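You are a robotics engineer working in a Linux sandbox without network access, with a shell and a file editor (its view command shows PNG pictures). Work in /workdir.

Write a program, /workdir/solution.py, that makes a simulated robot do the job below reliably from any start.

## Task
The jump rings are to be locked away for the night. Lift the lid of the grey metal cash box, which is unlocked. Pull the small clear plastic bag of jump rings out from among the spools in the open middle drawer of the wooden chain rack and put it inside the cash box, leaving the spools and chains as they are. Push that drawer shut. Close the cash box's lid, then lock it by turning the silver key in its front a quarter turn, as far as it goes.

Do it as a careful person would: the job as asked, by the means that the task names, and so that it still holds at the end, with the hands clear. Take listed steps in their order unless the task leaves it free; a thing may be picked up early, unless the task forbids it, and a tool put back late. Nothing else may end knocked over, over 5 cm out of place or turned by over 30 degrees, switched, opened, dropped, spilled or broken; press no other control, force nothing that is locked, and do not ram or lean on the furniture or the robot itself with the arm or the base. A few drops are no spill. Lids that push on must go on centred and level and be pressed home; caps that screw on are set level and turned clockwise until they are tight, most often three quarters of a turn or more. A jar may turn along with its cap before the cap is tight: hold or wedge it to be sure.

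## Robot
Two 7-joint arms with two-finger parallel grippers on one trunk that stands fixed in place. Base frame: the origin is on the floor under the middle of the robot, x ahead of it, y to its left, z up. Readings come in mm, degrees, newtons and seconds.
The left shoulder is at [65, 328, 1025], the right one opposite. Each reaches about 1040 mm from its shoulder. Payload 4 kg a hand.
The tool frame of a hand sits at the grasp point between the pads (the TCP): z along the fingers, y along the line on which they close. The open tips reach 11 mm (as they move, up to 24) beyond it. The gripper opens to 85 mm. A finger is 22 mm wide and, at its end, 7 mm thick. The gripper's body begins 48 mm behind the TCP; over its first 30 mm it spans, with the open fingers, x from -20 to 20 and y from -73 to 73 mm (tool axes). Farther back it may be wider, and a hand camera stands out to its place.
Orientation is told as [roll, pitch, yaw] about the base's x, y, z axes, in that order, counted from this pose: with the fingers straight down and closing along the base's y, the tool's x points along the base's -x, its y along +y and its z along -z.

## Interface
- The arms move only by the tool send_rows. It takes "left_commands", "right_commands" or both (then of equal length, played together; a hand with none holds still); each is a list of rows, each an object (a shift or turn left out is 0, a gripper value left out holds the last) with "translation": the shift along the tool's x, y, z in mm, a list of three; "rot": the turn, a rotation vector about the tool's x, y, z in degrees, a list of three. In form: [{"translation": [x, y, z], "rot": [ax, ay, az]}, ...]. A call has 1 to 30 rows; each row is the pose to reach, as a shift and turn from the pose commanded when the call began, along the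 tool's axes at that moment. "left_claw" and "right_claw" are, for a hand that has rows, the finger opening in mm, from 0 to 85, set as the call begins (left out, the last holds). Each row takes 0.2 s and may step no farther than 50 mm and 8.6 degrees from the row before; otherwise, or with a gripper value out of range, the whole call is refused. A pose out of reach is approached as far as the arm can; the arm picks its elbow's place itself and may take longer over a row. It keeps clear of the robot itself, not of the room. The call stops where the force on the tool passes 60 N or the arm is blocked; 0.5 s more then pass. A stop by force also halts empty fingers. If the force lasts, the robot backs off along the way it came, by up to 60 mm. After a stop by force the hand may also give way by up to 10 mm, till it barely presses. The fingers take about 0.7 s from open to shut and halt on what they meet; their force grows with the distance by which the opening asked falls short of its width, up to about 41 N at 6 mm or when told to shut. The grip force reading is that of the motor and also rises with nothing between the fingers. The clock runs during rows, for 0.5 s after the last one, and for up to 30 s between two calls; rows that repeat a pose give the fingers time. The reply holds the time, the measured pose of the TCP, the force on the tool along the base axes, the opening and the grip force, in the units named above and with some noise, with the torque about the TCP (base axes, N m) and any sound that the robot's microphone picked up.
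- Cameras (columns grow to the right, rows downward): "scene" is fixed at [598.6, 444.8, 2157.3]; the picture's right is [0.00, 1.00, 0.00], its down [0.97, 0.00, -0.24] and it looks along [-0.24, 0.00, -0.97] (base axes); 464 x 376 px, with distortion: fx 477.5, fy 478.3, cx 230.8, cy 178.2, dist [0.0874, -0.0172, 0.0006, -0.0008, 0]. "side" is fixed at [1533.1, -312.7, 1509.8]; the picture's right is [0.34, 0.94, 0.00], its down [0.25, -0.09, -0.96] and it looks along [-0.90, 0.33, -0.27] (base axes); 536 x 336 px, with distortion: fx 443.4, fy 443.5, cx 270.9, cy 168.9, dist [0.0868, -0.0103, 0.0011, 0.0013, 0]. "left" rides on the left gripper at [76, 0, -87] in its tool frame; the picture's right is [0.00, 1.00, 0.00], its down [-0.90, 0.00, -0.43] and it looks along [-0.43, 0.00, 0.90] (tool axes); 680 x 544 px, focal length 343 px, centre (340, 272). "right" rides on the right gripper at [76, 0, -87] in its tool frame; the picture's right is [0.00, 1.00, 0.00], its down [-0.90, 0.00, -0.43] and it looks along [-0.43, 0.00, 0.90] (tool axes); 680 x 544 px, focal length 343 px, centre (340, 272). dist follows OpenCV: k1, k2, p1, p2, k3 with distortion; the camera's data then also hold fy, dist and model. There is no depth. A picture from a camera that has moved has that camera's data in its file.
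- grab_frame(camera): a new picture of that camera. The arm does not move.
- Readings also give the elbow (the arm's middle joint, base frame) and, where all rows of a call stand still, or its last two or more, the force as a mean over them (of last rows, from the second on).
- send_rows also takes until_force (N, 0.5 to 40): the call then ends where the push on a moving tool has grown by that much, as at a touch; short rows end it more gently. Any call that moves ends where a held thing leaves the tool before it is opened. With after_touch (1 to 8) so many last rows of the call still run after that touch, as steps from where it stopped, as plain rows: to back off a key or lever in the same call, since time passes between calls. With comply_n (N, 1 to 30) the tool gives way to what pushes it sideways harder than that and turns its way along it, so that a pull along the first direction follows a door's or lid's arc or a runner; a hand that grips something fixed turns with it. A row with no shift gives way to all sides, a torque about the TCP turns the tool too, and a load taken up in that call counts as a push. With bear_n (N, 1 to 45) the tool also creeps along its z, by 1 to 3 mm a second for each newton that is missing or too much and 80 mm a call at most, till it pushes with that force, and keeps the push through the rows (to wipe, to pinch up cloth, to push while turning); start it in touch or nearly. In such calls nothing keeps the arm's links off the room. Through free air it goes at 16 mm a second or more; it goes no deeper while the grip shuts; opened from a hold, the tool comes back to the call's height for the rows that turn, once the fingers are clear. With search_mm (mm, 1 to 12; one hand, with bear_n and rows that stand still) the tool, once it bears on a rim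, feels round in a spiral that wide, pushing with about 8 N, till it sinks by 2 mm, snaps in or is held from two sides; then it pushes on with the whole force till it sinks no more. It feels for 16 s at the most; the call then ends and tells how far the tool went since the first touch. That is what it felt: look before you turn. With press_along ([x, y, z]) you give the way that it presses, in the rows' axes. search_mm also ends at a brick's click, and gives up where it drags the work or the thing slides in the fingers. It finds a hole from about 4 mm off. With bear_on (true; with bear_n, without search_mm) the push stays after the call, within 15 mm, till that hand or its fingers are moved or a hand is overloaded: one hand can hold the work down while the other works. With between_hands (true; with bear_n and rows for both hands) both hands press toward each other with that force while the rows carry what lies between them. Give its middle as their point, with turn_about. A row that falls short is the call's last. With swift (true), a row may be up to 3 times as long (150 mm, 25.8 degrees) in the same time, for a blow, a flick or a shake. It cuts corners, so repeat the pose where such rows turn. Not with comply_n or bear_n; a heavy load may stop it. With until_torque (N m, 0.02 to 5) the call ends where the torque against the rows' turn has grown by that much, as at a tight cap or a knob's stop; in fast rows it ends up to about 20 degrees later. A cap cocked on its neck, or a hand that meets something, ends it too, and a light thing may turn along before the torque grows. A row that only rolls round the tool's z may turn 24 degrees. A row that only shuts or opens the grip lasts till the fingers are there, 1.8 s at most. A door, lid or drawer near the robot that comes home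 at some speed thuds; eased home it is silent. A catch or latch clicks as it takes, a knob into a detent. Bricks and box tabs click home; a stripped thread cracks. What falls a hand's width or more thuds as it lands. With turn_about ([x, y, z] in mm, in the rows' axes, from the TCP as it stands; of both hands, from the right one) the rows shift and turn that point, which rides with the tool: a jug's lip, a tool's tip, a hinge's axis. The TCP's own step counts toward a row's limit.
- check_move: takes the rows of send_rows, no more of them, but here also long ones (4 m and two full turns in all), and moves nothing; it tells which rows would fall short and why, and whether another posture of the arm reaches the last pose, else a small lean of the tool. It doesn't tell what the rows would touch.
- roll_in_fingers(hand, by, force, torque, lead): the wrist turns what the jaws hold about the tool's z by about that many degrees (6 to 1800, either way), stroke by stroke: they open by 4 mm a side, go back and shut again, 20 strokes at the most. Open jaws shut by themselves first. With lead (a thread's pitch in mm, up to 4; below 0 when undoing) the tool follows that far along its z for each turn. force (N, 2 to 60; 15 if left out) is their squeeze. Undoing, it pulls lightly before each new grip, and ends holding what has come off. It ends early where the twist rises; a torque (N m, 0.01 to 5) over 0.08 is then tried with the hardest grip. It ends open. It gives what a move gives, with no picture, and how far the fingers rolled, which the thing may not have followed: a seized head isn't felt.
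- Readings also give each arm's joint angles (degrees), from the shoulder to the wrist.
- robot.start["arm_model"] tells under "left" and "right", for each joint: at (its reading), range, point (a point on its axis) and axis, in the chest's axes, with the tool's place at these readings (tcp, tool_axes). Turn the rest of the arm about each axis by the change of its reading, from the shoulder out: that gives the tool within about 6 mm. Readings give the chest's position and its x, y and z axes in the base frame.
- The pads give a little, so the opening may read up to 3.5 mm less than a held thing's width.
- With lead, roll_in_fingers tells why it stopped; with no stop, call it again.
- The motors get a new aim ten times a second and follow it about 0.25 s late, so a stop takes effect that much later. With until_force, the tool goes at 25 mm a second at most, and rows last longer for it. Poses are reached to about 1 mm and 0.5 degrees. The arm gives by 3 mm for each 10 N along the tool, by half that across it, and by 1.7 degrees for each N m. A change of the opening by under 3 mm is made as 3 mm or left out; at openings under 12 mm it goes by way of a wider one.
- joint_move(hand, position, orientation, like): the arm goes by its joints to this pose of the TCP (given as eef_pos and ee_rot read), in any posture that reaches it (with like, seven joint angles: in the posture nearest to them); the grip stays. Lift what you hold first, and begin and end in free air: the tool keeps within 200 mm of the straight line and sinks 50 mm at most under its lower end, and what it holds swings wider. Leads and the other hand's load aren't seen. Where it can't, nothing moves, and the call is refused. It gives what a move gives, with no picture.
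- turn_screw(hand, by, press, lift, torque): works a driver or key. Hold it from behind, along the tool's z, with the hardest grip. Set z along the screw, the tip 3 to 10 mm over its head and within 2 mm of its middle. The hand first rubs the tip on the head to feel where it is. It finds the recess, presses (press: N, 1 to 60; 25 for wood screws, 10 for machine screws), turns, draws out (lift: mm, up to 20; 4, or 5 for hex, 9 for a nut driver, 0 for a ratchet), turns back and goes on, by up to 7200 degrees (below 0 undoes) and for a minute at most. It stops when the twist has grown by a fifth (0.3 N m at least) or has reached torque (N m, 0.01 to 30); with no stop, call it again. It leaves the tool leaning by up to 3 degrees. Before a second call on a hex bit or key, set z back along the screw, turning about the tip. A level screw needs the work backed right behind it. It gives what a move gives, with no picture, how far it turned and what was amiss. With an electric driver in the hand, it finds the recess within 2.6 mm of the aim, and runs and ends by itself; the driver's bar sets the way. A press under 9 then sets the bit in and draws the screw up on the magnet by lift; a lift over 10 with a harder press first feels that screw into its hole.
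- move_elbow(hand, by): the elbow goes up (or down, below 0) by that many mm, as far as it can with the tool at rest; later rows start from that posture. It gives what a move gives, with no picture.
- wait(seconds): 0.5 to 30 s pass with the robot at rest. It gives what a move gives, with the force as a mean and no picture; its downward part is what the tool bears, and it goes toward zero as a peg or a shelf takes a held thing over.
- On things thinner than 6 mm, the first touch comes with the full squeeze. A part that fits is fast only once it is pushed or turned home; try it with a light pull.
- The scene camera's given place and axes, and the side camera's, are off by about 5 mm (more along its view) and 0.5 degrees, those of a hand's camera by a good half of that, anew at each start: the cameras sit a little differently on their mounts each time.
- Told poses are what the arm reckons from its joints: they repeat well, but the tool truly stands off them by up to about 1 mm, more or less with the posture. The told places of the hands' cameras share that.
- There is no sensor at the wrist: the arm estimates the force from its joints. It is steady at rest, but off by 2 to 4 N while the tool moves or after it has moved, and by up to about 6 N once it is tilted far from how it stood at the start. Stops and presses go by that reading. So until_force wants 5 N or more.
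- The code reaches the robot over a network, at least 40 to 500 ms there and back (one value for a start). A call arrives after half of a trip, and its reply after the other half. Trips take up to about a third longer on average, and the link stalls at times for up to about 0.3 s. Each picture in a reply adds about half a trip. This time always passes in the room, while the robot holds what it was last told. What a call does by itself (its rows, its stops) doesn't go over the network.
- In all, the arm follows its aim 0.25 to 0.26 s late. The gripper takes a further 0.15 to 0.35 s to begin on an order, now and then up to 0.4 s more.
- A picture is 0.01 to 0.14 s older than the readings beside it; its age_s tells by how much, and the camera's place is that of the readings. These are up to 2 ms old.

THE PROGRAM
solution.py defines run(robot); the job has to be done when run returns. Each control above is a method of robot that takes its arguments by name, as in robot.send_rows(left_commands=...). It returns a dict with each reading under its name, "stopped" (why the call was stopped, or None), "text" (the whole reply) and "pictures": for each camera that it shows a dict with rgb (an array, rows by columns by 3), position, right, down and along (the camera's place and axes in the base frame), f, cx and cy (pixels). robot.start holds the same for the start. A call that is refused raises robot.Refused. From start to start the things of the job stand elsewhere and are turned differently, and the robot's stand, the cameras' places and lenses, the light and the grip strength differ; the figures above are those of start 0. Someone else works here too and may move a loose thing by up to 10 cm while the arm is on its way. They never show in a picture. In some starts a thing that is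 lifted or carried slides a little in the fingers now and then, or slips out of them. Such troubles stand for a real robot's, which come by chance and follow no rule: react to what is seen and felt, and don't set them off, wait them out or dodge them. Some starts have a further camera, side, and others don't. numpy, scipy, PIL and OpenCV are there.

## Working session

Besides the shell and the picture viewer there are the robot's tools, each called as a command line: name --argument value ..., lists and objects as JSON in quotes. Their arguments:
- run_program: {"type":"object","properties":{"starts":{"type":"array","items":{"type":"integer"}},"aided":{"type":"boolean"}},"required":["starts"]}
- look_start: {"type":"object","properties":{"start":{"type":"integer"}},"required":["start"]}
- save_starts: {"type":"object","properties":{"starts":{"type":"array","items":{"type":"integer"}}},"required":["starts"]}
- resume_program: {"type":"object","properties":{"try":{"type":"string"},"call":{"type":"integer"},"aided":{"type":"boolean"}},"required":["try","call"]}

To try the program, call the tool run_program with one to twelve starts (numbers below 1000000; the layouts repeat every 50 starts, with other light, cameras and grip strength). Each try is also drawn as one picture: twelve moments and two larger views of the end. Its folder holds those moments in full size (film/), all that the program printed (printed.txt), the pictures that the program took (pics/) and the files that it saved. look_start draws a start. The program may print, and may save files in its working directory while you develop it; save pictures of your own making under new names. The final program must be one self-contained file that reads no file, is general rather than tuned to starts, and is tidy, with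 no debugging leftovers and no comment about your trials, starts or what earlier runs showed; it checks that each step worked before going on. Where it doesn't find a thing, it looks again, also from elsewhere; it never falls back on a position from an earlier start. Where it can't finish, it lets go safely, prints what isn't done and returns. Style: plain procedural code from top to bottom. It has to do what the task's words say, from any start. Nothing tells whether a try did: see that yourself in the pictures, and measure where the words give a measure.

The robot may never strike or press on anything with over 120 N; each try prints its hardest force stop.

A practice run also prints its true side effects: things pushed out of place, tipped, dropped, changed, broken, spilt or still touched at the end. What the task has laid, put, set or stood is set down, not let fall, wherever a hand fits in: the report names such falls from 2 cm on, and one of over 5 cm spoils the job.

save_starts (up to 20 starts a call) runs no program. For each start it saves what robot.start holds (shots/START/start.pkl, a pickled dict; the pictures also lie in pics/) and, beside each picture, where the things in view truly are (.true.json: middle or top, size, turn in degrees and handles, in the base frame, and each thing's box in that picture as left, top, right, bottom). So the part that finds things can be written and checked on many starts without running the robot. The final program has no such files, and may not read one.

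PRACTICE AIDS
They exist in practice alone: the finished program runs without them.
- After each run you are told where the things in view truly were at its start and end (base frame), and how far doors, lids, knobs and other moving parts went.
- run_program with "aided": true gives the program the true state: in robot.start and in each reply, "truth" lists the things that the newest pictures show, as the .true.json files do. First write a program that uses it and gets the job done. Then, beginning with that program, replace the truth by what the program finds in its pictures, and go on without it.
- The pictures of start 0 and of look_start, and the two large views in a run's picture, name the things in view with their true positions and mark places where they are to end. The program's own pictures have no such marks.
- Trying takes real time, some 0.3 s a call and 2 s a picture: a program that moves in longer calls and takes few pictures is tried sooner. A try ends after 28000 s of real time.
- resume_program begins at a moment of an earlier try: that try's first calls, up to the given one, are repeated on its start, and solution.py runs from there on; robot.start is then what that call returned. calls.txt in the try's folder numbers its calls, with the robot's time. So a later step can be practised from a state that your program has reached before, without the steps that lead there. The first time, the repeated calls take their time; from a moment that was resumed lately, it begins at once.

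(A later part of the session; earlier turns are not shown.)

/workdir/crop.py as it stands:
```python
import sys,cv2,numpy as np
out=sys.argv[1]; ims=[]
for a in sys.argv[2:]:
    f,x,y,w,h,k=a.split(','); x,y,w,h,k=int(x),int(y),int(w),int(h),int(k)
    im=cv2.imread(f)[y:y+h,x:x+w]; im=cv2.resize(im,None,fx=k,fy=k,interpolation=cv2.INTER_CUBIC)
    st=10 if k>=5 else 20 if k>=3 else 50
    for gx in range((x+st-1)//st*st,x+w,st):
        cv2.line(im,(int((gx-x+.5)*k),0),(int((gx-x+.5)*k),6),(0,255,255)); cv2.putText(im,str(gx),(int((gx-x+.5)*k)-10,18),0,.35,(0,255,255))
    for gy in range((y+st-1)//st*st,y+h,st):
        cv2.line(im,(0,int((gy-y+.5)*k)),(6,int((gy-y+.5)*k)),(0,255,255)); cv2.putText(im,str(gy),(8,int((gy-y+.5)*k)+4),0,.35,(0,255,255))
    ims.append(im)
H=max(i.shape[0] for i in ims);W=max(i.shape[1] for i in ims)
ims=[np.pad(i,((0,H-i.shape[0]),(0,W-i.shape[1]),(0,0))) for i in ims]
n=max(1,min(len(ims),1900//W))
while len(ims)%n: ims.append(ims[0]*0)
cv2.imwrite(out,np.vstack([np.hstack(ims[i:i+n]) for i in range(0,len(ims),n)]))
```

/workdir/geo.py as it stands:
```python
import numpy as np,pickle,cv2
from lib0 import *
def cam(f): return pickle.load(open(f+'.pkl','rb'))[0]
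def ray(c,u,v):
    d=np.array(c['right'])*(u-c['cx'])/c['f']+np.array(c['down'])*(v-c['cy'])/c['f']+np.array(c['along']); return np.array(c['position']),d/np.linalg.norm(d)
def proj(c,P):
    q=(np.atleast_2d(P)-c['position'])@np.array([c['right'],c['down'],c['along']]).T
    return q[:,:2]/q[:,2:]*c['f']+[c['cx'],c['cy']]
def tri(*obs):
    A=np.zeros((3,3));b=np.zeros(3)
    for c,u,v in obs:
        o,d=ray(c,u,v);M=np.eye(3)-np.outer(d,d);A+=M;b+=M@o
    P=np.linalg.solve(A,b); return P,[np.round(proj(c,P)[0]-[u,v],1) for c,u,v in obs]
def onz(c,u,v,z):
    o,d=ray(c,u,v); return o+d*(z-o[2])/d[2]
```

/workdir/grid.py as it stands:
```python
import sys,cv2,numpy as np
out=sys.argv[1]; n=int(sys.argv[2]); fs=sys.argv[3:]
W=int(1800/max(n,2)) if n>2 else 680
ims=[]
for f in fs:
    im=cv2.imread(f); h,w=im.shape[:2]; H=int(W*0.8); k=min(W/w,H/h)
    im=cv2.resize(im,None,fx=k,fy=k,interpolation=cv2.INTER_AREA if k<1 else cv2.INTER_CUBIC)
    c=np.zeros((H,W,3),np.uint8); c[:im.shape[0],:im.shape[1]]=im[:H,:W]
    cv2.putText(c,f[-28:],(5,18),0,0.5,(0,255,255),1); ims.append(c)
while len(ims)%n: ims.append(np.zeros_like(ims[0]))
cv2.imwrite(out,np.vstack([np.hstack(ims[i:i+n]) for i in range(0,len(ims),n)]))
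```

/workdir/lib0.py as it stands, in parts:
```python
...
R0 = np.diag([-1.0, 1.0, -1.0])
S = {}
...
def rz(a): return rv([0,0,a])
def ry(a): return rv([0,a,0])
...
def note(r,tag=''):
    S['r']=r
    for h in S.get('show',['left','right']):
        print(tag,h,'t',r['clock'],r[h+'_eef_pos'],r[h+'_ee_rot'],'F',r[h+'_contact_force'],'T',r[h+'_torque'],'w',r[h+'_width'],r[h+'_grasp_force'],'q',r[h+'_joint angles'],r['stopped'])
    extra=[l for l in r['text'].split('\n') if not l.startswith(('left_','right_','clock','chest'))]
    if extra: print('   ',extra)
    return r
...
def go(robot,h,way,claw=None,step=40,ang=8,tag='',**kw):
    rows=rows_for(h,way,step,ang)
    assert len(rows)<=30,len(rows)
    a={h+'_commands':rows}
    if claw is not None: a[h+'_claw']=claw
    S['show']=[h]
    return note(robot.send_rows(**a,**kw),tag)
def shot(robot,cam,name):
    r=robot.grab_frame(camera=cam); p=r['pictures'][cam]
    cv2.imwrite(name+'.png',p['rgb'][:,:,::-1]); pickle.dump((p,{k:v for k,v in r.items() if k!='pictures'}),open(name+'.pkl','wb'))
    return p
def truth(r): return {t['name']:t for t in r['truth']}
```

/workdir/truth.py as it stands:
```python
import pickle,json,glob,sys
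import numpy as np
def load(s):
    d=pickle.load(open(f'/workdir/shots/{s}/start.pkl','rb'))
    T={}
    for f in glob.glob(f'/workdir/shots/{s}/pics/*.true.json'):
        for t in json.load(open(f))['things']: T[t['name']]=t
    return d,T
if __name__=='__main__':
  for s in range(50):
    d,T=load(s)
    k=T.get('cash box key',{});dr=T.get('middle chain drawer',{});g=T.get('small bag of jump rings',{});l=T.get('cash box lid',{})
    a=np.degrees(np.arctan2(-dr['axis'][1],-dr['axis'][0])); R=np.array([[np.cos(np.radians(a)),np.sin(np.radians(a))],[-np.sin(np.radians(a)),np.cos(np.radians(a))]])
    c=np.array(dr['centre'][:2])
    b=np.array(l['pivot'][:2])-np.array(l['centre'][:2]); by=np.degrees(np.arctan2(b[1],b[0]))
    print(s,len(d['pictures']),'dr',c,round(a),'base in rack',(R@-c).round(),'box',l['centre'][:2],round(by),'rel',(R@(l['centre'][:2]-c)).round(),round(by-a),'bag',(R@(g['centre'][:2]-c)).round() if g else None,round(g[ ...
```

View /workdir/v/a.png

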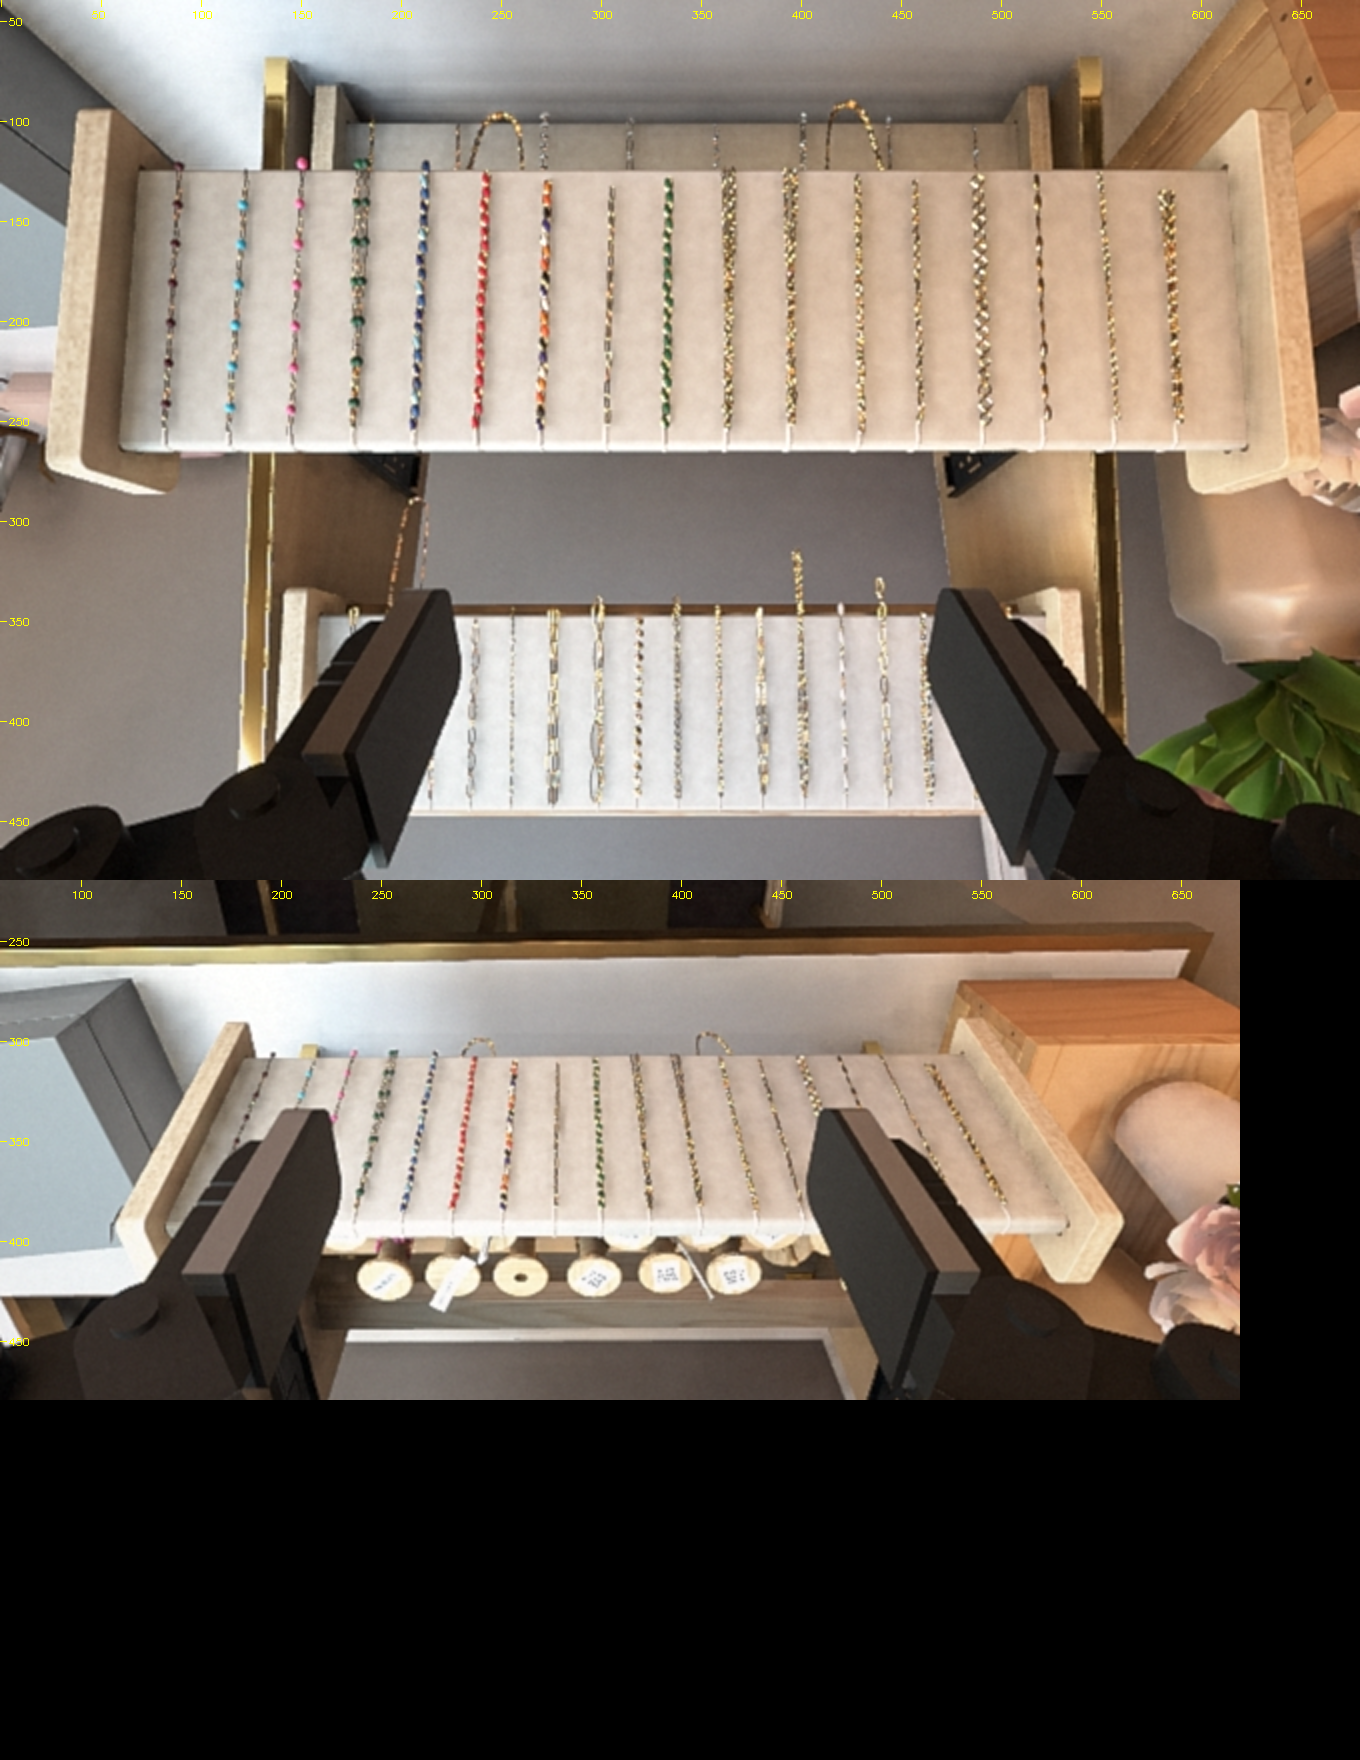

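```bash
cd /workdir; cat > lib1.py <<'E'
def rodr(a,t):
    K=np.array([[0,-a[2],a[1]],[a[2],0,-a[0]],[-a[1],a[0],0]]); return np.eye(3)+np.sin(t)*K+(1-np.cos(t))*K@K
def setup(robot):
    S['r']=robot.start; S['robot']=robot
    if 'arm_model' in robot.start: S['model']=robot.start['arm_model']
    else: S['model']=pickle.load(open('/workdir/shots/1/start.pkl','rb'))['arm_model']
    S['chest']=np.array(robot.start['chest position'])
def fk(h,q):
    m=S['model'][h]
    R=np.eye(3);t=S['chest'].copy();P=[];A=[]
    for i in range(7):
        a=np.array(m['axis'][i]);a/=np.linalg.norm(a);p=np.array(m['point'][i])
        P.append(R@p+t);A.append(R@a)
        Q=rodr(a,np.radians(q[i]-m['at'][i])); t=R@(p-Q@p)+t; R=R@Q
    return np.array(P),np.array(A),R@m['tcp']+t,R@np.array(m['tool_axes']).T
def ik(h,p,R,q,pull=0.2,n=60):
    lim=np.array(S['model'][h]['range']); q=np.array(q,float); mid=lim.mean(1); half=(lim[:,1]-lim[:,0])/2
    for i in range(n):
        P,A,t,Q=fk(h,q)
        e=np.r_[p-t,300*Rot.from_matrix(R@Q.T).as_rotvec()]
        J=np.vstack([np.cross(A,t-P).T,300*A.T])
        Ji=J.T@np.linalg.inv(J@J.T+100*np.eye(6))
        g=-pull*(q-mid)/half*np.array([1,.3,1,0,1,.3,1]) if i<n-10 else np.zeros(7)
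        d=Ji@e+(np.eye(7)-Ji@J)@g
        q=np.clip(q+np.degrees(d)*min(1,.3/(np.abs(d).max()+1e-9)),lim[:,0]+1,lim[:,1]-1)
    return q,np.linalg.norm(e)
def eul(R): return Rot.from_matrix(R@R0).as_euler('xyz',degrees=True).tolist()
def jmove(h,p,R,seed=(0,30,0,90,0,60,0),tag='J'):
    q,e=ik(h,np.array(p,float),R,seed); print('ik',q.round(),round(e,1)); S['show']=[h]
    return note(S['robot'].joint_move(hand=h,position=list(map(float,p)),orientation=eul(R),like=q.tolist()),tag)
def tool(yaw,tilt,roll=0):
    return rz(yaw)@ry(-tilt)@rz(180)@R0@rz(roll)
def tr(r,*names):
    T=truth(r) if 'truth' in r else {}
    for n in names:
        if n in T: print('   TRUE',n,{k:v for k,v in T[n].items() if k in('centre','now','yaw','tilt','size','pivot','foot_top_z')})
E
cat > e2.py <<'E'
def run(robot):
    setup(robot); T=truth(robot.start)
    k=T['cash box key']
    kp=np.array(k['pivot'])-[0,0,30]; ax=-np.array(k['axis']); yaw=np.degrees(np.arctan2(ax[1],ax[0])); B=rz(yaw)
    W=lambda x,y,z: kp+B@[x,y,z]
    h='right'
    jmove(h,[400,-300,1180],tool(0,20))
    go(robot,h,[(W(-30,0,200),tool(yaw,35))]); shot(robot,h,'c1')
    def P(th,tau,dx=0,dz=0):
        c=np.array([169,0,54])+ry(th)@[-177+dx,-60,3+dz]
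        R=tool(yaw,tau,90)
        up=B@ry(-tau)@[1,0,0]
        return W(*c)+up*25-R[:,2]*(22-7),R
    go(robot,h,[P(0,60,-30,10)],claw=50); shot(robot,h,'c2')
    go(robot,h,[P(0,60,-10,-4),P(0,60,0,-4)],step=10); shot(robot,h,'c3'); shot(robot,'side','c3s')
    for a,b in ((0,15),(15,30),(30,45),(45,60)):
        r=go(robot,h,[P(t,60,min(t,10)*0.5) for t in np.arange(a,b+.1,2.5)]+[P(b,60,5)]*3,step=15); tr(robot.grab_frame(camera='side'),'cash box lid','cash box key')
        r=go(robot,h,[P(t,60,5) for t in np.arange(b,b-6.1,-2)]+[P(b-6,60,5)]*4,step=15); tr(robot.grab_frame(camera='side'),'cash box lid')
    shot(robot,h,'c4')
    for b in (65,70,75,80,85,90):
        r=go(robot,h,[P(b-2.5,60,5)]+[P(b,60,5)]*5,step=15); tr(robot.grab_frame(camera='side'),'cash box lid','cash box key')
    shot(robot,h,'c5')
    go(robot,h,[(W(20,0,230),tool(yaw,35))],claw=85); shot(robot,h,'c6'); shot(robot,'scene','c7')
E
cat lib0.py lib1.py e2.py > solution.py
```

```text
(no output)
```

run_program --starts '[1]' --aided true

```text
start 1: the program ran to its end; ended at 57 s after 41 calls; force stops 0; side effects: none; picture: runs/005_start1/film.png
truly, at the start (base frame, mm): cash box lid middle [590.0, -75.0, 1016.0], turned to -0.0 degrees (shut 0.0, open 105.0); small bag of jump rings middle [560.0, 400.0, 1111.0], turned 31.0 degrees; middle chain drawer middle [521.0, 359.0, 1106.0], slid to 125.0 (shut 0.0, open 125.0); cash box key middle [501.0, -81.0, 969.0], turned to 90.0 degrees (shut 0.0, open 90.0); gold paperclip chain middle [480.0, 335.0, 1127.0]; green enamel chain middle [480.0, 354.0, 1126.0]; rainbow enamel chain middle [480.0, 315.0, 1127.0]; gold figaro chain middle [480.0, 373.0, 1125.0]; red enamel chain middle [480.0, 295.0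, 1125.0]; gold rolo chain middle [479.0, 393.0, 1124.0]; blue enamel chain middle [479.0, 275.0, 1124.0]; green bead chain middle [479.0, 255.0, 1123.0]; gold wheat chain middle [480.0, 415.0, 1127.0]; right looped gold chain middle [482.0, 294.0, 1064.0]; left looped gold chain middle [482.0, 418.0, 1062.0]; turquoise bead chain middle [480.0, 217.0, 1125.0]
truly, at the end (base frame, mm): cash box lid middle [727.0, -56.0, 1075.0], turned to 105.0 degrees (shut 0.0, open 105.0); small bag of jump rings middle [560.0, 400.0, 1111.0], turned 31.0 degrees; cash box top [603.0, -72.0, 943.0], turned -82.0 degrees; middle chain drawer middle [521.0, 359.0, 1106.0], slid to 125.0 (shut 0.0, open 125.0); cash box key middle [506.0, -83.0, 969.0], turned to 90.0 degrees (shut 0.0, open 90.0); gold paperclip chain middle [480.0, 335.0, 1127.0]; green enamel chain middle [480.0, 354.0, 1126.0]; rainbow enamel chain middle [480.0, 315.0, 1127.0]; gold figaro chain middle [480.0, 373.0, 1125.0]; red enamel chain middle [480.0, 295.0, 1125.0]; gold rolo chain middle [479.0, 393.0, 1124.0]; blue enamel chain middle [479.0, 275.0, 1124.0]; green bead chain middle [479.0, 255.0, 1123.0]; gold wheat chain middle [480.0, 415.0, 1127.0]; right looped gold chain middle [482.0, 294.0, 1064.0]; left looped gold chain middle [482.0, 418.0, 1062.0]
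truly, parts that move: cash box lid turns from 0 (shut) to 105 (open) degrees: -0 at the start, -0 to 105 on the way, 105 at the end; middle chain drawer slides from 0 (shut) to 125 (open) mm: 125 at the start, 125 to 125 on the way, 125 at the end; cash box key turns from 0 (shut) to 90 (open) degrees: 90 at the start, 90 to 90 on the way, 90 at the end
83.0, 969.0], 'pivot': [515.0, -85.0, 970.0], 'now': 90.0}
 right t 44.8 [628.9, -130.3, 1186.0] [-60.2, 0.0, 96.9] F [-3.6, 0.8, 3.2] T [0.09, 0.22, -0.03] w 50.7 0.1 q [-104.3, -12.8, -119.1, 101.2, 7.0, 13.4, -110.7] None
    ["right joints allow a turn about the tool's z of: [130.0, -320.0]"]
   TRUE cash box lid {'centre': [672.0, -64.0, 1085.0], 'pivot': [683.0, -61.0, 994.0], 'now': 69.5}
   TRUE cash box key {'centre': [506.0, -83.0, 969.0], 'pivot': [515.0, -85.0, 970.0], 'now': 90.0}
 right t 46.8 [643.5, -128.7, 1189.5] [-59.8, 0.1, 96.9] F [-5.4, 1.8, 1.0] T [-0.02, -0.17, 0.03] w 50.7 0.0 q [-111.1, -13.7, -124.9, 98.2, 3.6, 15.0, -107.0] None
    ["right joints allow a turn about the tool's z of: [130.0, -320.0]"]
   TRUE cash box lid {'centre': [680.0, -63.0, 1086.0], 'pivot': [683.0, -61.0, 994.0], 'now': 74.6}
   TRUE cash box key {'centre': [506.0, -83.0, 969.0], 'pivot': [515.0, -85.0, 970.0], 'now': 90.0}
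 right t 48.9 [658.4, -126.2, 1192.8] [-59.8, 0.2, 96.9] F [-4.3, -0.7, 1.5] T [0.02, -0.13, 0.13] w 50.7 0.1 q [-116.2, -14.9, -129.1, 95.5, 0.6, 15.9, -103.9] None
    ["right joints allow a turn about the tool's z of: [130.0, -320.0]"]
   TRUE cash box lid {'centre': [689.0, -62.0, 1086.0], 'pivot': [683.0, -61.0, 994.0], 'now': 79.9}
   TRUE cash box key {'centre': [506.0, -83.0, 969.0], 'pivot': [515.0, -85.0, 970.0], 'now': 90.0}
 right t 51.0 [672.4, -125.0, 1194.3] [-60.3, 0.0, 96.9] F [-3.0, 3.1, 0.1] T [-0.26, 0.0, -0.37] w 50.4 0.0 q [-120.3, -16.1, -132.3, 93.8, -2.0, 15.5, -101.5] None
    ["right joints allow a turn about the tool's z of: [130.0, -310.0]"]
   TRUE cash box lid {'centre': [727.0, -56.0, 1075.0], 'pivot': [683.0, -61.0, 994.0], 'now': 105.0}
   TRUE cash box key {'centre': [506.0, -83.0, 969.0], 'pivot': [515.0, -85.0, 970.0], 'now': 90.0}
 right t 53.0 [687.8, -122.7, 1195.1] [-60.3, 0.0, 96.9] F [-3.7, 0.4, 1.0] T [-0.06, 0.04, -0.15] w 50.4 0.1 q [-124.4, -17.7, -135.6, 91.1, -4.6, 16.3, -99.0] None
    ["right joints allow a turn about the tool's z of: [120.0, -310.0]"]
   TRUE cash box lid {'centre': [727.0, -56.0, 1075.0], 'pivot': [683.0, -61.0, 994.0], 'now': 105.0}
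   TRUE cash box key {'centre': [506.0, -83.0, 969.0], 'pivot': [515.0, -85.0, 970.0], 'now': 90.0}
 right t 56.6 [529.0, -81.2, 1171.9] [-0.1, 34.5, -172.8] F [-1.8, -0.9, 0.9] T [0.23, -0.24, 0.19] w 85.1 0.0 q [-122.2, -9.3, -150.8, 84.1, 10.0, 56.0, -26.3] None
    ["right joints allow a turn about the tool's z of: [200.0, -200.0]"]
```

```bash
cd /workdir; R=runs/005_start1; grep -v "allow a turn" $R/printed.txt | cut -c1-230 | head -42; python3 grid.py v/a.png 3 $R/c[1-7].png $R/c3s.png
```

```text
ik [  1. -10.  -4.  94.   1.  76.  -6.] 0.0
J right t 8.4 [400.4, -300.4, 1179.8] [0.1, 19.9, -179.9] F [-2.7, 0.7, 1.5] T [0.08, -0.25, -0.04] w 85.1 0.1 q [3.7, -10.4, -2.5, 94.5, 1.8, 76.1, -6.3] None
 right t 11.1 [480.7, -88.3, 1141.3] [0.1, 35.1, -173.2] F [-1.5, -0.4, -0.4] T [0.2, -0.19, -0.02] w 85.1 0.2 q [16.9, 3.7, -26.7, 95.9, 27.0, 54.3, -47.1] None
 right t 16.5 [478.8, -146.9, 1035.7] [-60.2, -0.1, 97.1] F [-3.3, 0.6, 0.4] T [-0.01, -0.1, -0.17] w 50.4 0.1 q [-68.7, -24.2, -88.9, 138.6, 5.6, -16.0, -122.8] None
 right t 18.2 [508.6, -144.6, 1021.9] [-59.8, 0.1, 97.0] F [-2.2, -1.2, -0.5] T [0.08, 0.12, 0.16] w 50.4 0.1 q [-83.2, -25.4, -100.4, 136.1, 10.0, -19.3, -126.3] None
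 right t 21.3 [519.9, -143.1, 1070.1] [-59.9, 0.0, 96.8] F [-4.2, -0.5, -1.9] T [0.08, -0.06, 0.03] w 50.7 1.2 q [-73.5, -20.6, -91.0, 129.5, 9.8, -8.3, -122.8] None
   TRUE cash box lid {'centre': [600.0, -74.0, 1038.0], 'pivot': [679.0, -63.0, 994.0], 'now': 15.1}
   TRUE cash box key {'centre': [501.0, -82.0, 969.0], 'pivot': [511.0, -84.0, 970.0], 'now': 90.0}
 right t 23.7 [516.5, -143.1, 1053.6] [-60.0, 0.0, 96.7] F [-3.4, 0.3, -0.7] T [0.16, 0.19, 0.1] w 50.7 1.6 q [-77.0, -22.1, -94.6, 131.9, 9.0, -12.1, -123.3] None
   TRUE cash box lid {'centre': [596.0, -75.0, 1030.0], 'pivot': [679.0, -63.0, 994.0], 'now': 9.7}
 right t 26.8 [537.9, -142.0, 1111.9] [-59.9, -0.1, 97.2] F [-4.7, 0.4, -1.2] T [-0.1, -0.09, -0.22] w 50.7 1.0 q [-68.9, -16.5, -86.3, 122.5, 10.2, 0.2, -119.5] None
   TRUE cash box lid {'centre': [615.0, -72.0, 1056.0], 'pivot': [681.0, -62.0, 994.0], 'now': 29.2}
   TRUE cash box key {'centre': [503.0, -82.0, 969.0], 'pivot': [512.0, -85.0, 970.0], 'now': 90.0}
 right t 29.2 [530.1, -141.4, 1095.5] [-60.3, -0.2, 96.7] F [-2.9, 0.0, -1.1] T [0.04, 0.13, 0.13] w 50.4 0.8 q [-70.3, -18.7, -87.7, 125.7, 8.7, -3.7, -120.2] None
   TRUE cash box lid {'centre': [609.0, -73.0, 1049.0], 'pivot': [682.0, -62.0, 994.0], 'now': 23.4}
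 right t 32.2 [565.1, -137.8, 1147.3] [-59.7, 0.0, 96.7] F [-6.9, 0.6, 1.1] T [0.02, -0.07, -0.18] w 50.4 0.7 q [-74.0, -14.3, -90.8, 114.2, 9.6, 7.4, -116.9] None
   TRUE cash box lid {'centre': [633.0, -70.0, 1071.0], 'pivot': [682.0, -62.0, 994.0], 'now': 43.9}
   TRUE cash box key {'centre': [505.0, -82.0, 969.0], 'pivot': [514.0, -85.0, 970.0], 'now': 90.0}
 right t 34.7 [554.0, -139.3, 1132.7] [-60.1, -0.1, 97.3] F [-2.5, -0.5, 1.1] T [0.05, 0.39, 0.08] w 50.7 1.0 q [-71.4, -15.0, -88.4, 118.0, 9.1, 3.7, -116.9] None
   TRUE cash box lid {'centre': [627.0, -71.0, 1065.0], 'pivot': [683.0, -61.0, 994.0], 'now': 37.5}
 right t 37.8 [601.2, -132.7, 1175.2] [-60.1, 0.3, 96.8] F [-5.1, 0.4, 3.3] T [0.0, 0.19, -0.09] w 50.4 0.3 q [-90.4, -12.3, -106.7, 106.1, 12.8, 11.8, -117.4] None
   TRUE cash box lid {'centre': [656.0, -66.0, 1081.0], 'pivot': [683.0, -61.0, 994.0], 'now': 58.9}
   TRUE cash box key {'centre': [506.0, -83.0, 969.0], 'pivot': [515.0, -85.0, 970.0], 'now': 90.0}
 right t 40.3 [586.8, -135.2, 1163.4] [-59.8, -0.2, 96.9] F [-6.1, 0.8, 3.7] T [-0.08, 0.16, -0.15] w 50.7 0.0 q [-83.9, -12.3, -100.7, 109.4, 13.6, 10.2, -119.0] None
   TRUE cash box lid {'centre': [647.0, -67.0, 1078.0], 'pivot': [683.0, -61.0, 994.0], 'now': 53.0}
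 right t 42.8 [614.7, -131.7, 1180.8] [-60.2, 0.0, 96.9] F [-5.7, 1.7, 2.3] T [0.07, -0.11, -0.05] w 50.4 0.0 q [-97.5, -12.2, -113.0, 103.8, 9.9, 12.5, -114.0] None
   TRUE cash box lid {'centre': [664.0, -65.0, 1084.0], 'pivot': [683.0, -61.0, 994.0], 'now': 64.1}
   TRUE cash box key {'centre': [506.0, -83.0, 969.0], 'pivot': [515.0, -85.0, 970.0], 'now': 90.0}
 right t 44.8 [628.9, -130.3, 1186.0] [-60.2, 0.0, 96.9] F [-3.6, 0.8, 3.2] T [0.09, 0.22, -0.03] w 50.7 0.1 q [-104.3, -12.8, -119.1, 101.2, 7.0, 13.4, -110.7] None
   TRUE cash box lid {'centre': [672.0, -64.0, 1085.0], 'pivot': [683.0, -61.0, 994.0], 'now': 69.5}
   TRUE cash box key {'centre': [506.0, -83.0, 969.0], 'pivot': [515.0, -85.0, 970.0], 'now': 90.0}
 right t 46.8 [643.5, -128.7, 1189.5] [-59.8, 0.1, 96.9] F [-5.4, 1.8, 1.0] T [-0.02, -0.17, 0.03] w 50.7 0.0 q [-111.1, -13.7, -124.9, 98.2, 3.6, 15.0, -107.0] None
   TRUE cash box lid {'centre': [680.0, -63.0, 1086.0], 'pivot': [683.0, -61.0, 994.0], 'now': 74.6}
   TRUE cash box key {'centre': [506.0, -83.0, 969.0], 'pivot': [515.0, -85.0, 970.0], 'now': 90.0}
 right t 48.9 [658.4, -126.2, 1192.8] [-59.8, 0.2, 96.9] F [-4.3, -0.7, 1.5] T [0.02, -0.13, 0.13] w 50.7 0.1 q [-116.2, -14.9, -129.1, 95.5, 0.6, 15.9, -103.9] None
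   TRUE cash box lid {'centre': [689.0, -62.0, 1086.0], 'pivot': [683.0, -61.0, 994.0], 'now': 79.9}
   TRUE cash box key {'centre': [506.0, -83.0, 969.0], 'pivot': [515.0, -85.0, 970.0], 'now': 90.0}
 right t 51.0 [672.4, -125.0, 1194.3] [-60.3, 0.0, 96.9] F [-3.0, 3.1, 0.1] T [-0.26, 0.0, -0.37] w 50.4 0.0 q [-120.3, -16.1, -132.3, 93.8, -2.0, 15.5, -101.5] None
   TRUE cash box lid {'centre': [727.0, -56.0, 1075.0], 'pivot': [683.0, -61.0, 994.0], 'now': 105.0}
   TRUE cash box key {'centre': [506.0, -83.0, 969.0], 'pivot': [515.0, -85.0, 970.0], 'now': 90.0}
 right t 53.0 [687.8, -122.7, 1195.1] [-60.3, 0.0, 96.9] F [-3.7, 0.4, 1.0] T [-0.06, 0.04, -0.15] w 50.4 0.1 q [-124.4, -17.7, -135.6, 91.1, -4.6, 16.3, -99.0] None
   TRUE cash box lid {'centre': [727.0, -56.0, 1075.0], 'pivot': [683.0, -61.0, 994.0], 'now': 105.0}
```

View /workdir/v/a.png

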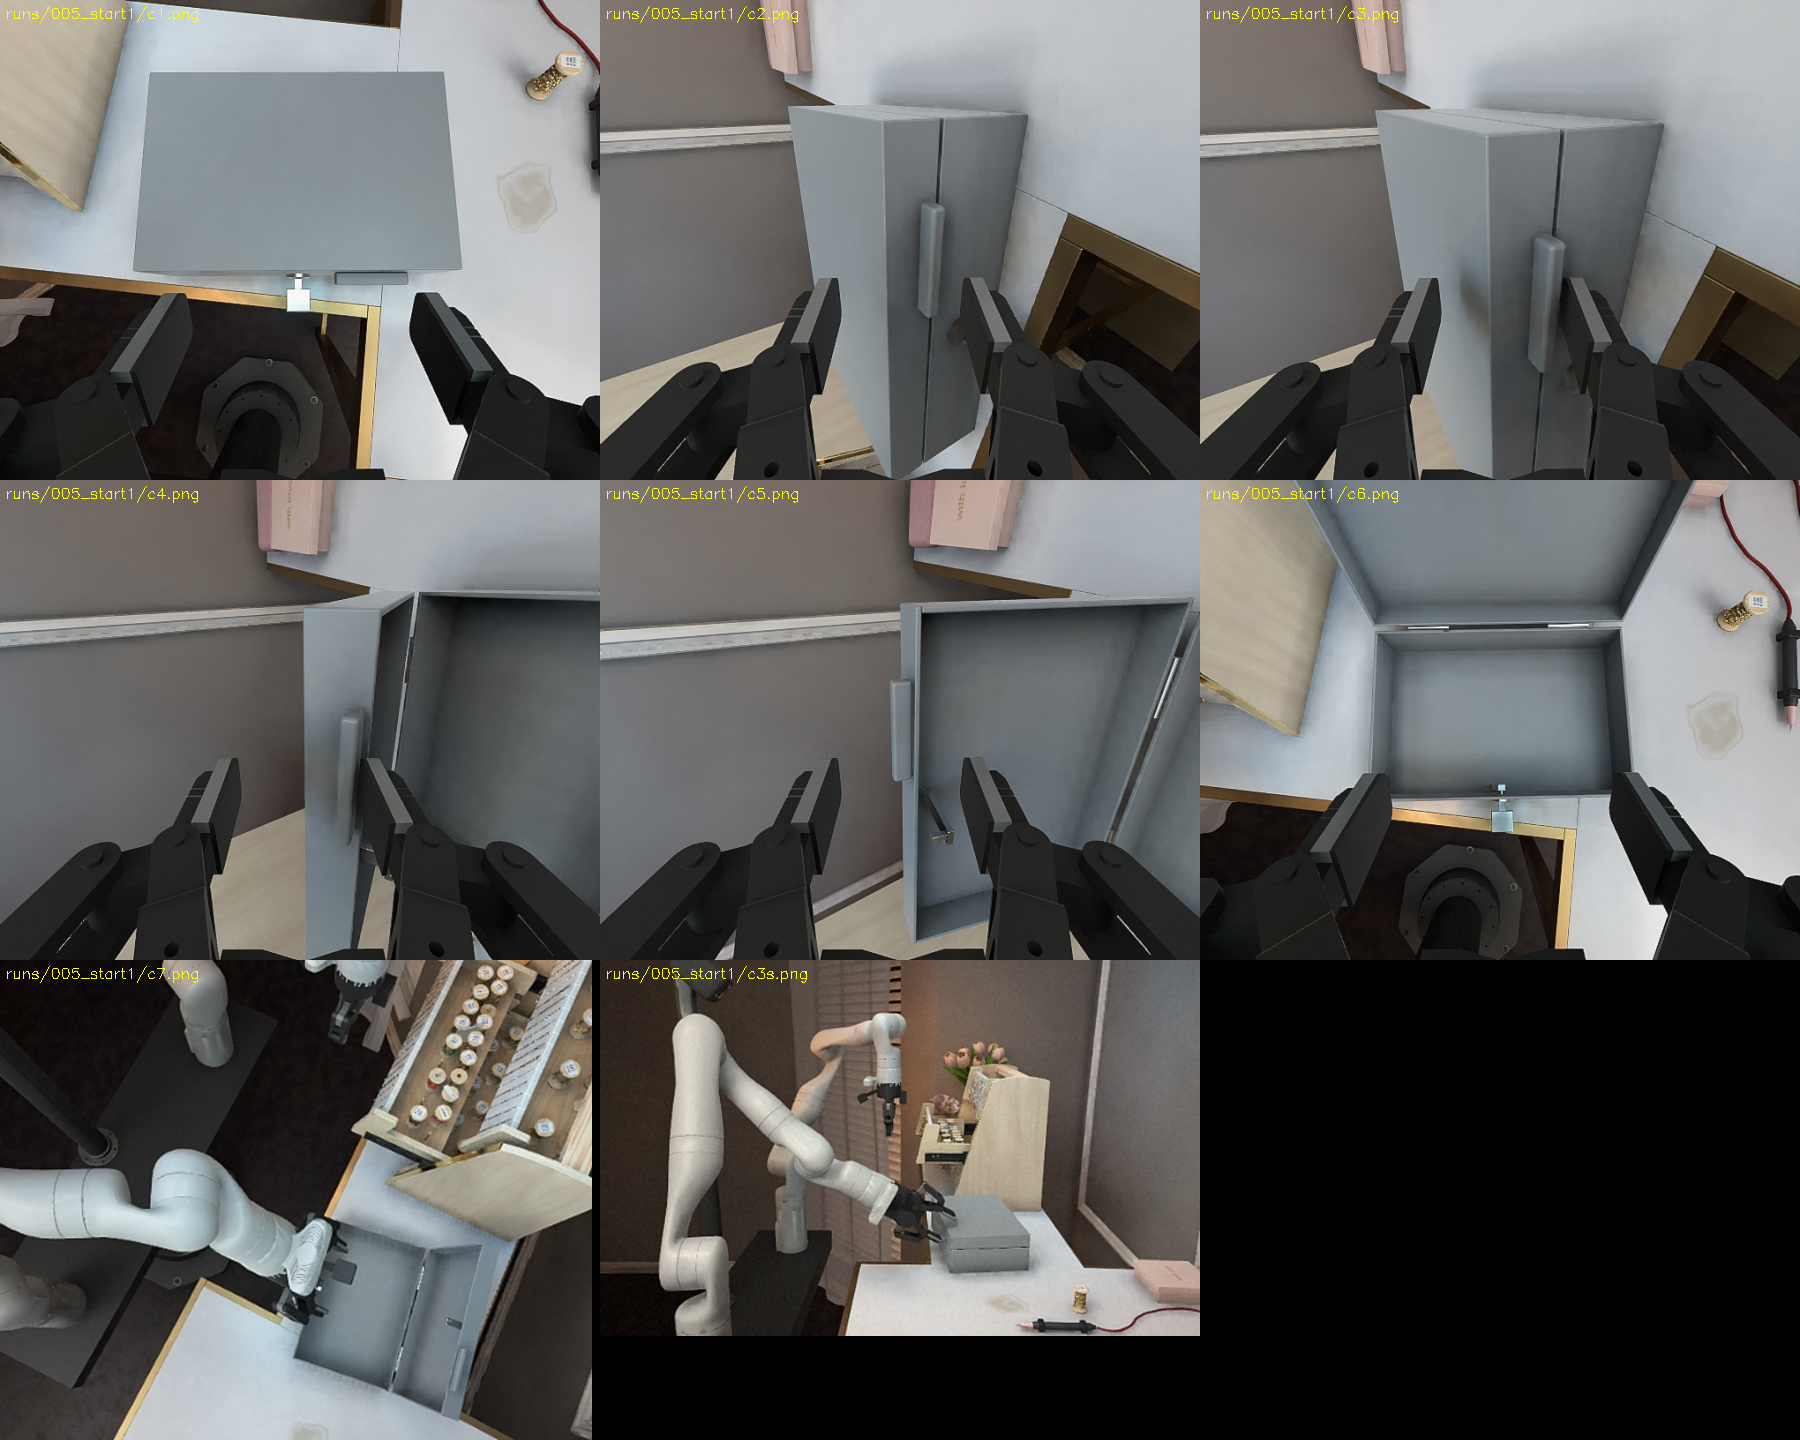

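```bash
cd /workdir; R=runs/005_start1; grep "^    \[" $R/printed.txt | grep -v '^    \["right joints allow a turn about the tool.s z of: \[[-0-9., ]*\]"\]$'; sed -n 1,8p $R/calls.txt | cut -c1-200; python3 - <<'E'
from geo import *
from truth import load
R='runs/004_start1/'
b={i:cam(R+f'd{i}') for i in range(1,6)}
k=np.array([521,359,0.])
def show(n,*o):
    P,e=tri(*[(b[i],u,v) for i,u,v in o]); print(n,(P-k).round(1),e)
show('R cheek front-bottom outer',(5,38,94),(1,173,291))
show('R cheek front-bottom inner',(5,53,94),(1,184,291))
show('R cheek front-top outer',(5,24,268),(1,119,392))
show('L cheek front-bottom outer',(5,643,95),(1,549,289),(2,576,100))
show('L cheek front-top outer',(5,659,268),(1,621,389))
show('L cheek back-top inner',(5,596,284),(1,577,419))
show('panel R low',(5,69,125),(1,188,308))
show('panel L low',(5,613,124),(1,542,305),(2,562,121))
show('panel L top',(5,622,264),(1,593,395))
show('green chain wire top back',(5,332,264),(1,360,397),(2,235,215),(4,205,203))
show('green chain wire top front',(5,332,258),(1,360,389),(2,238,192),(4,206,187))
show('bag near',(2,331,260),(3,335,238))
show('bag far',(2,367,323),(3,335,313),(4,364,273),(1,415,428))
E
R=runs/004_start1;python3 crop.py v/a.png $R/d2.png,0,90,680,450,2 $R/d4.png,0,0,680,450,2
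```

```text
1 8.4 s joint_move
2 11.1 s send_rows
3 11.3 s grab_frame
4 16.5 s send_rows
5 16.7 s grab_frame
6 18.2 s send_rows
7 18.4 s grab_frame
8 18.6 s grab_frame
R cheek front-bottom outer [ -65.7 -181.5 1077.4] [array([1.4, 0.9]), array([-0.6, -0.6])]
R cheek front-bottom inner [ -67.3 -170.  1079.5] [array([2.4, 1.5]), array([-0.9, -1. ])]
R cheek front-top outer [ -37.9 -183.1 1180. ] [array([1.7, 0.5]), array([-0.9, -0.7])]
L cheek front-bottom outer [ -64.4  185.4 1074.8] [array([-5. , -0.7]), array([-1.2,  0.2]), array([ 7.2, -2.3])]
L cheek front-top outer [ -37.8  190.4 1178.9] [array([0.1, 0. ]), array([-0.,  0.])]
L cheek back-top inner [ -10.   168.4 1180.6] [array([-6. ,  0.5]), array([ 4.3, -1.5])]
panel R low [ -58.3 -162.3 1095. ] [array([3.5, 2. ]), array([-1.5, -1.5])]
panel L low [ -53.   173.9 1086.3] [array([-2.7, -1.1]), array([-2.8,  0.4]), array([ 8. , -2.1])]
panel L top [ -24.7  179.6 1171.6] [array([-1.7,  0.2]), array([ 1.2, -0.4])]
green chain wire top back [ -19.5   -3.8 1170.1] [array([-1.1,  0.2]), array([-1.4,  1.5]), array([ 2.4, -2.7]), array([ 2.8, -0.4])]
green chain wire top front [ -27.    -2.8 1168.8] [array([0.1, 0.1]), array([0. , 1.2]), array([0.4, 1.4]), array([-1.1, -4.5])]
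bag near [  19.1   33.4 1130.3] [array([-0.3, -0.6]), array([0. , 0.7])]
bag far [  56.8   55.5 1137.6] [array([ 0.7, -0.5]), array([-0.9,  0.3]), array([-1.7, -2.8]), array([1.2, 1.8])]
```

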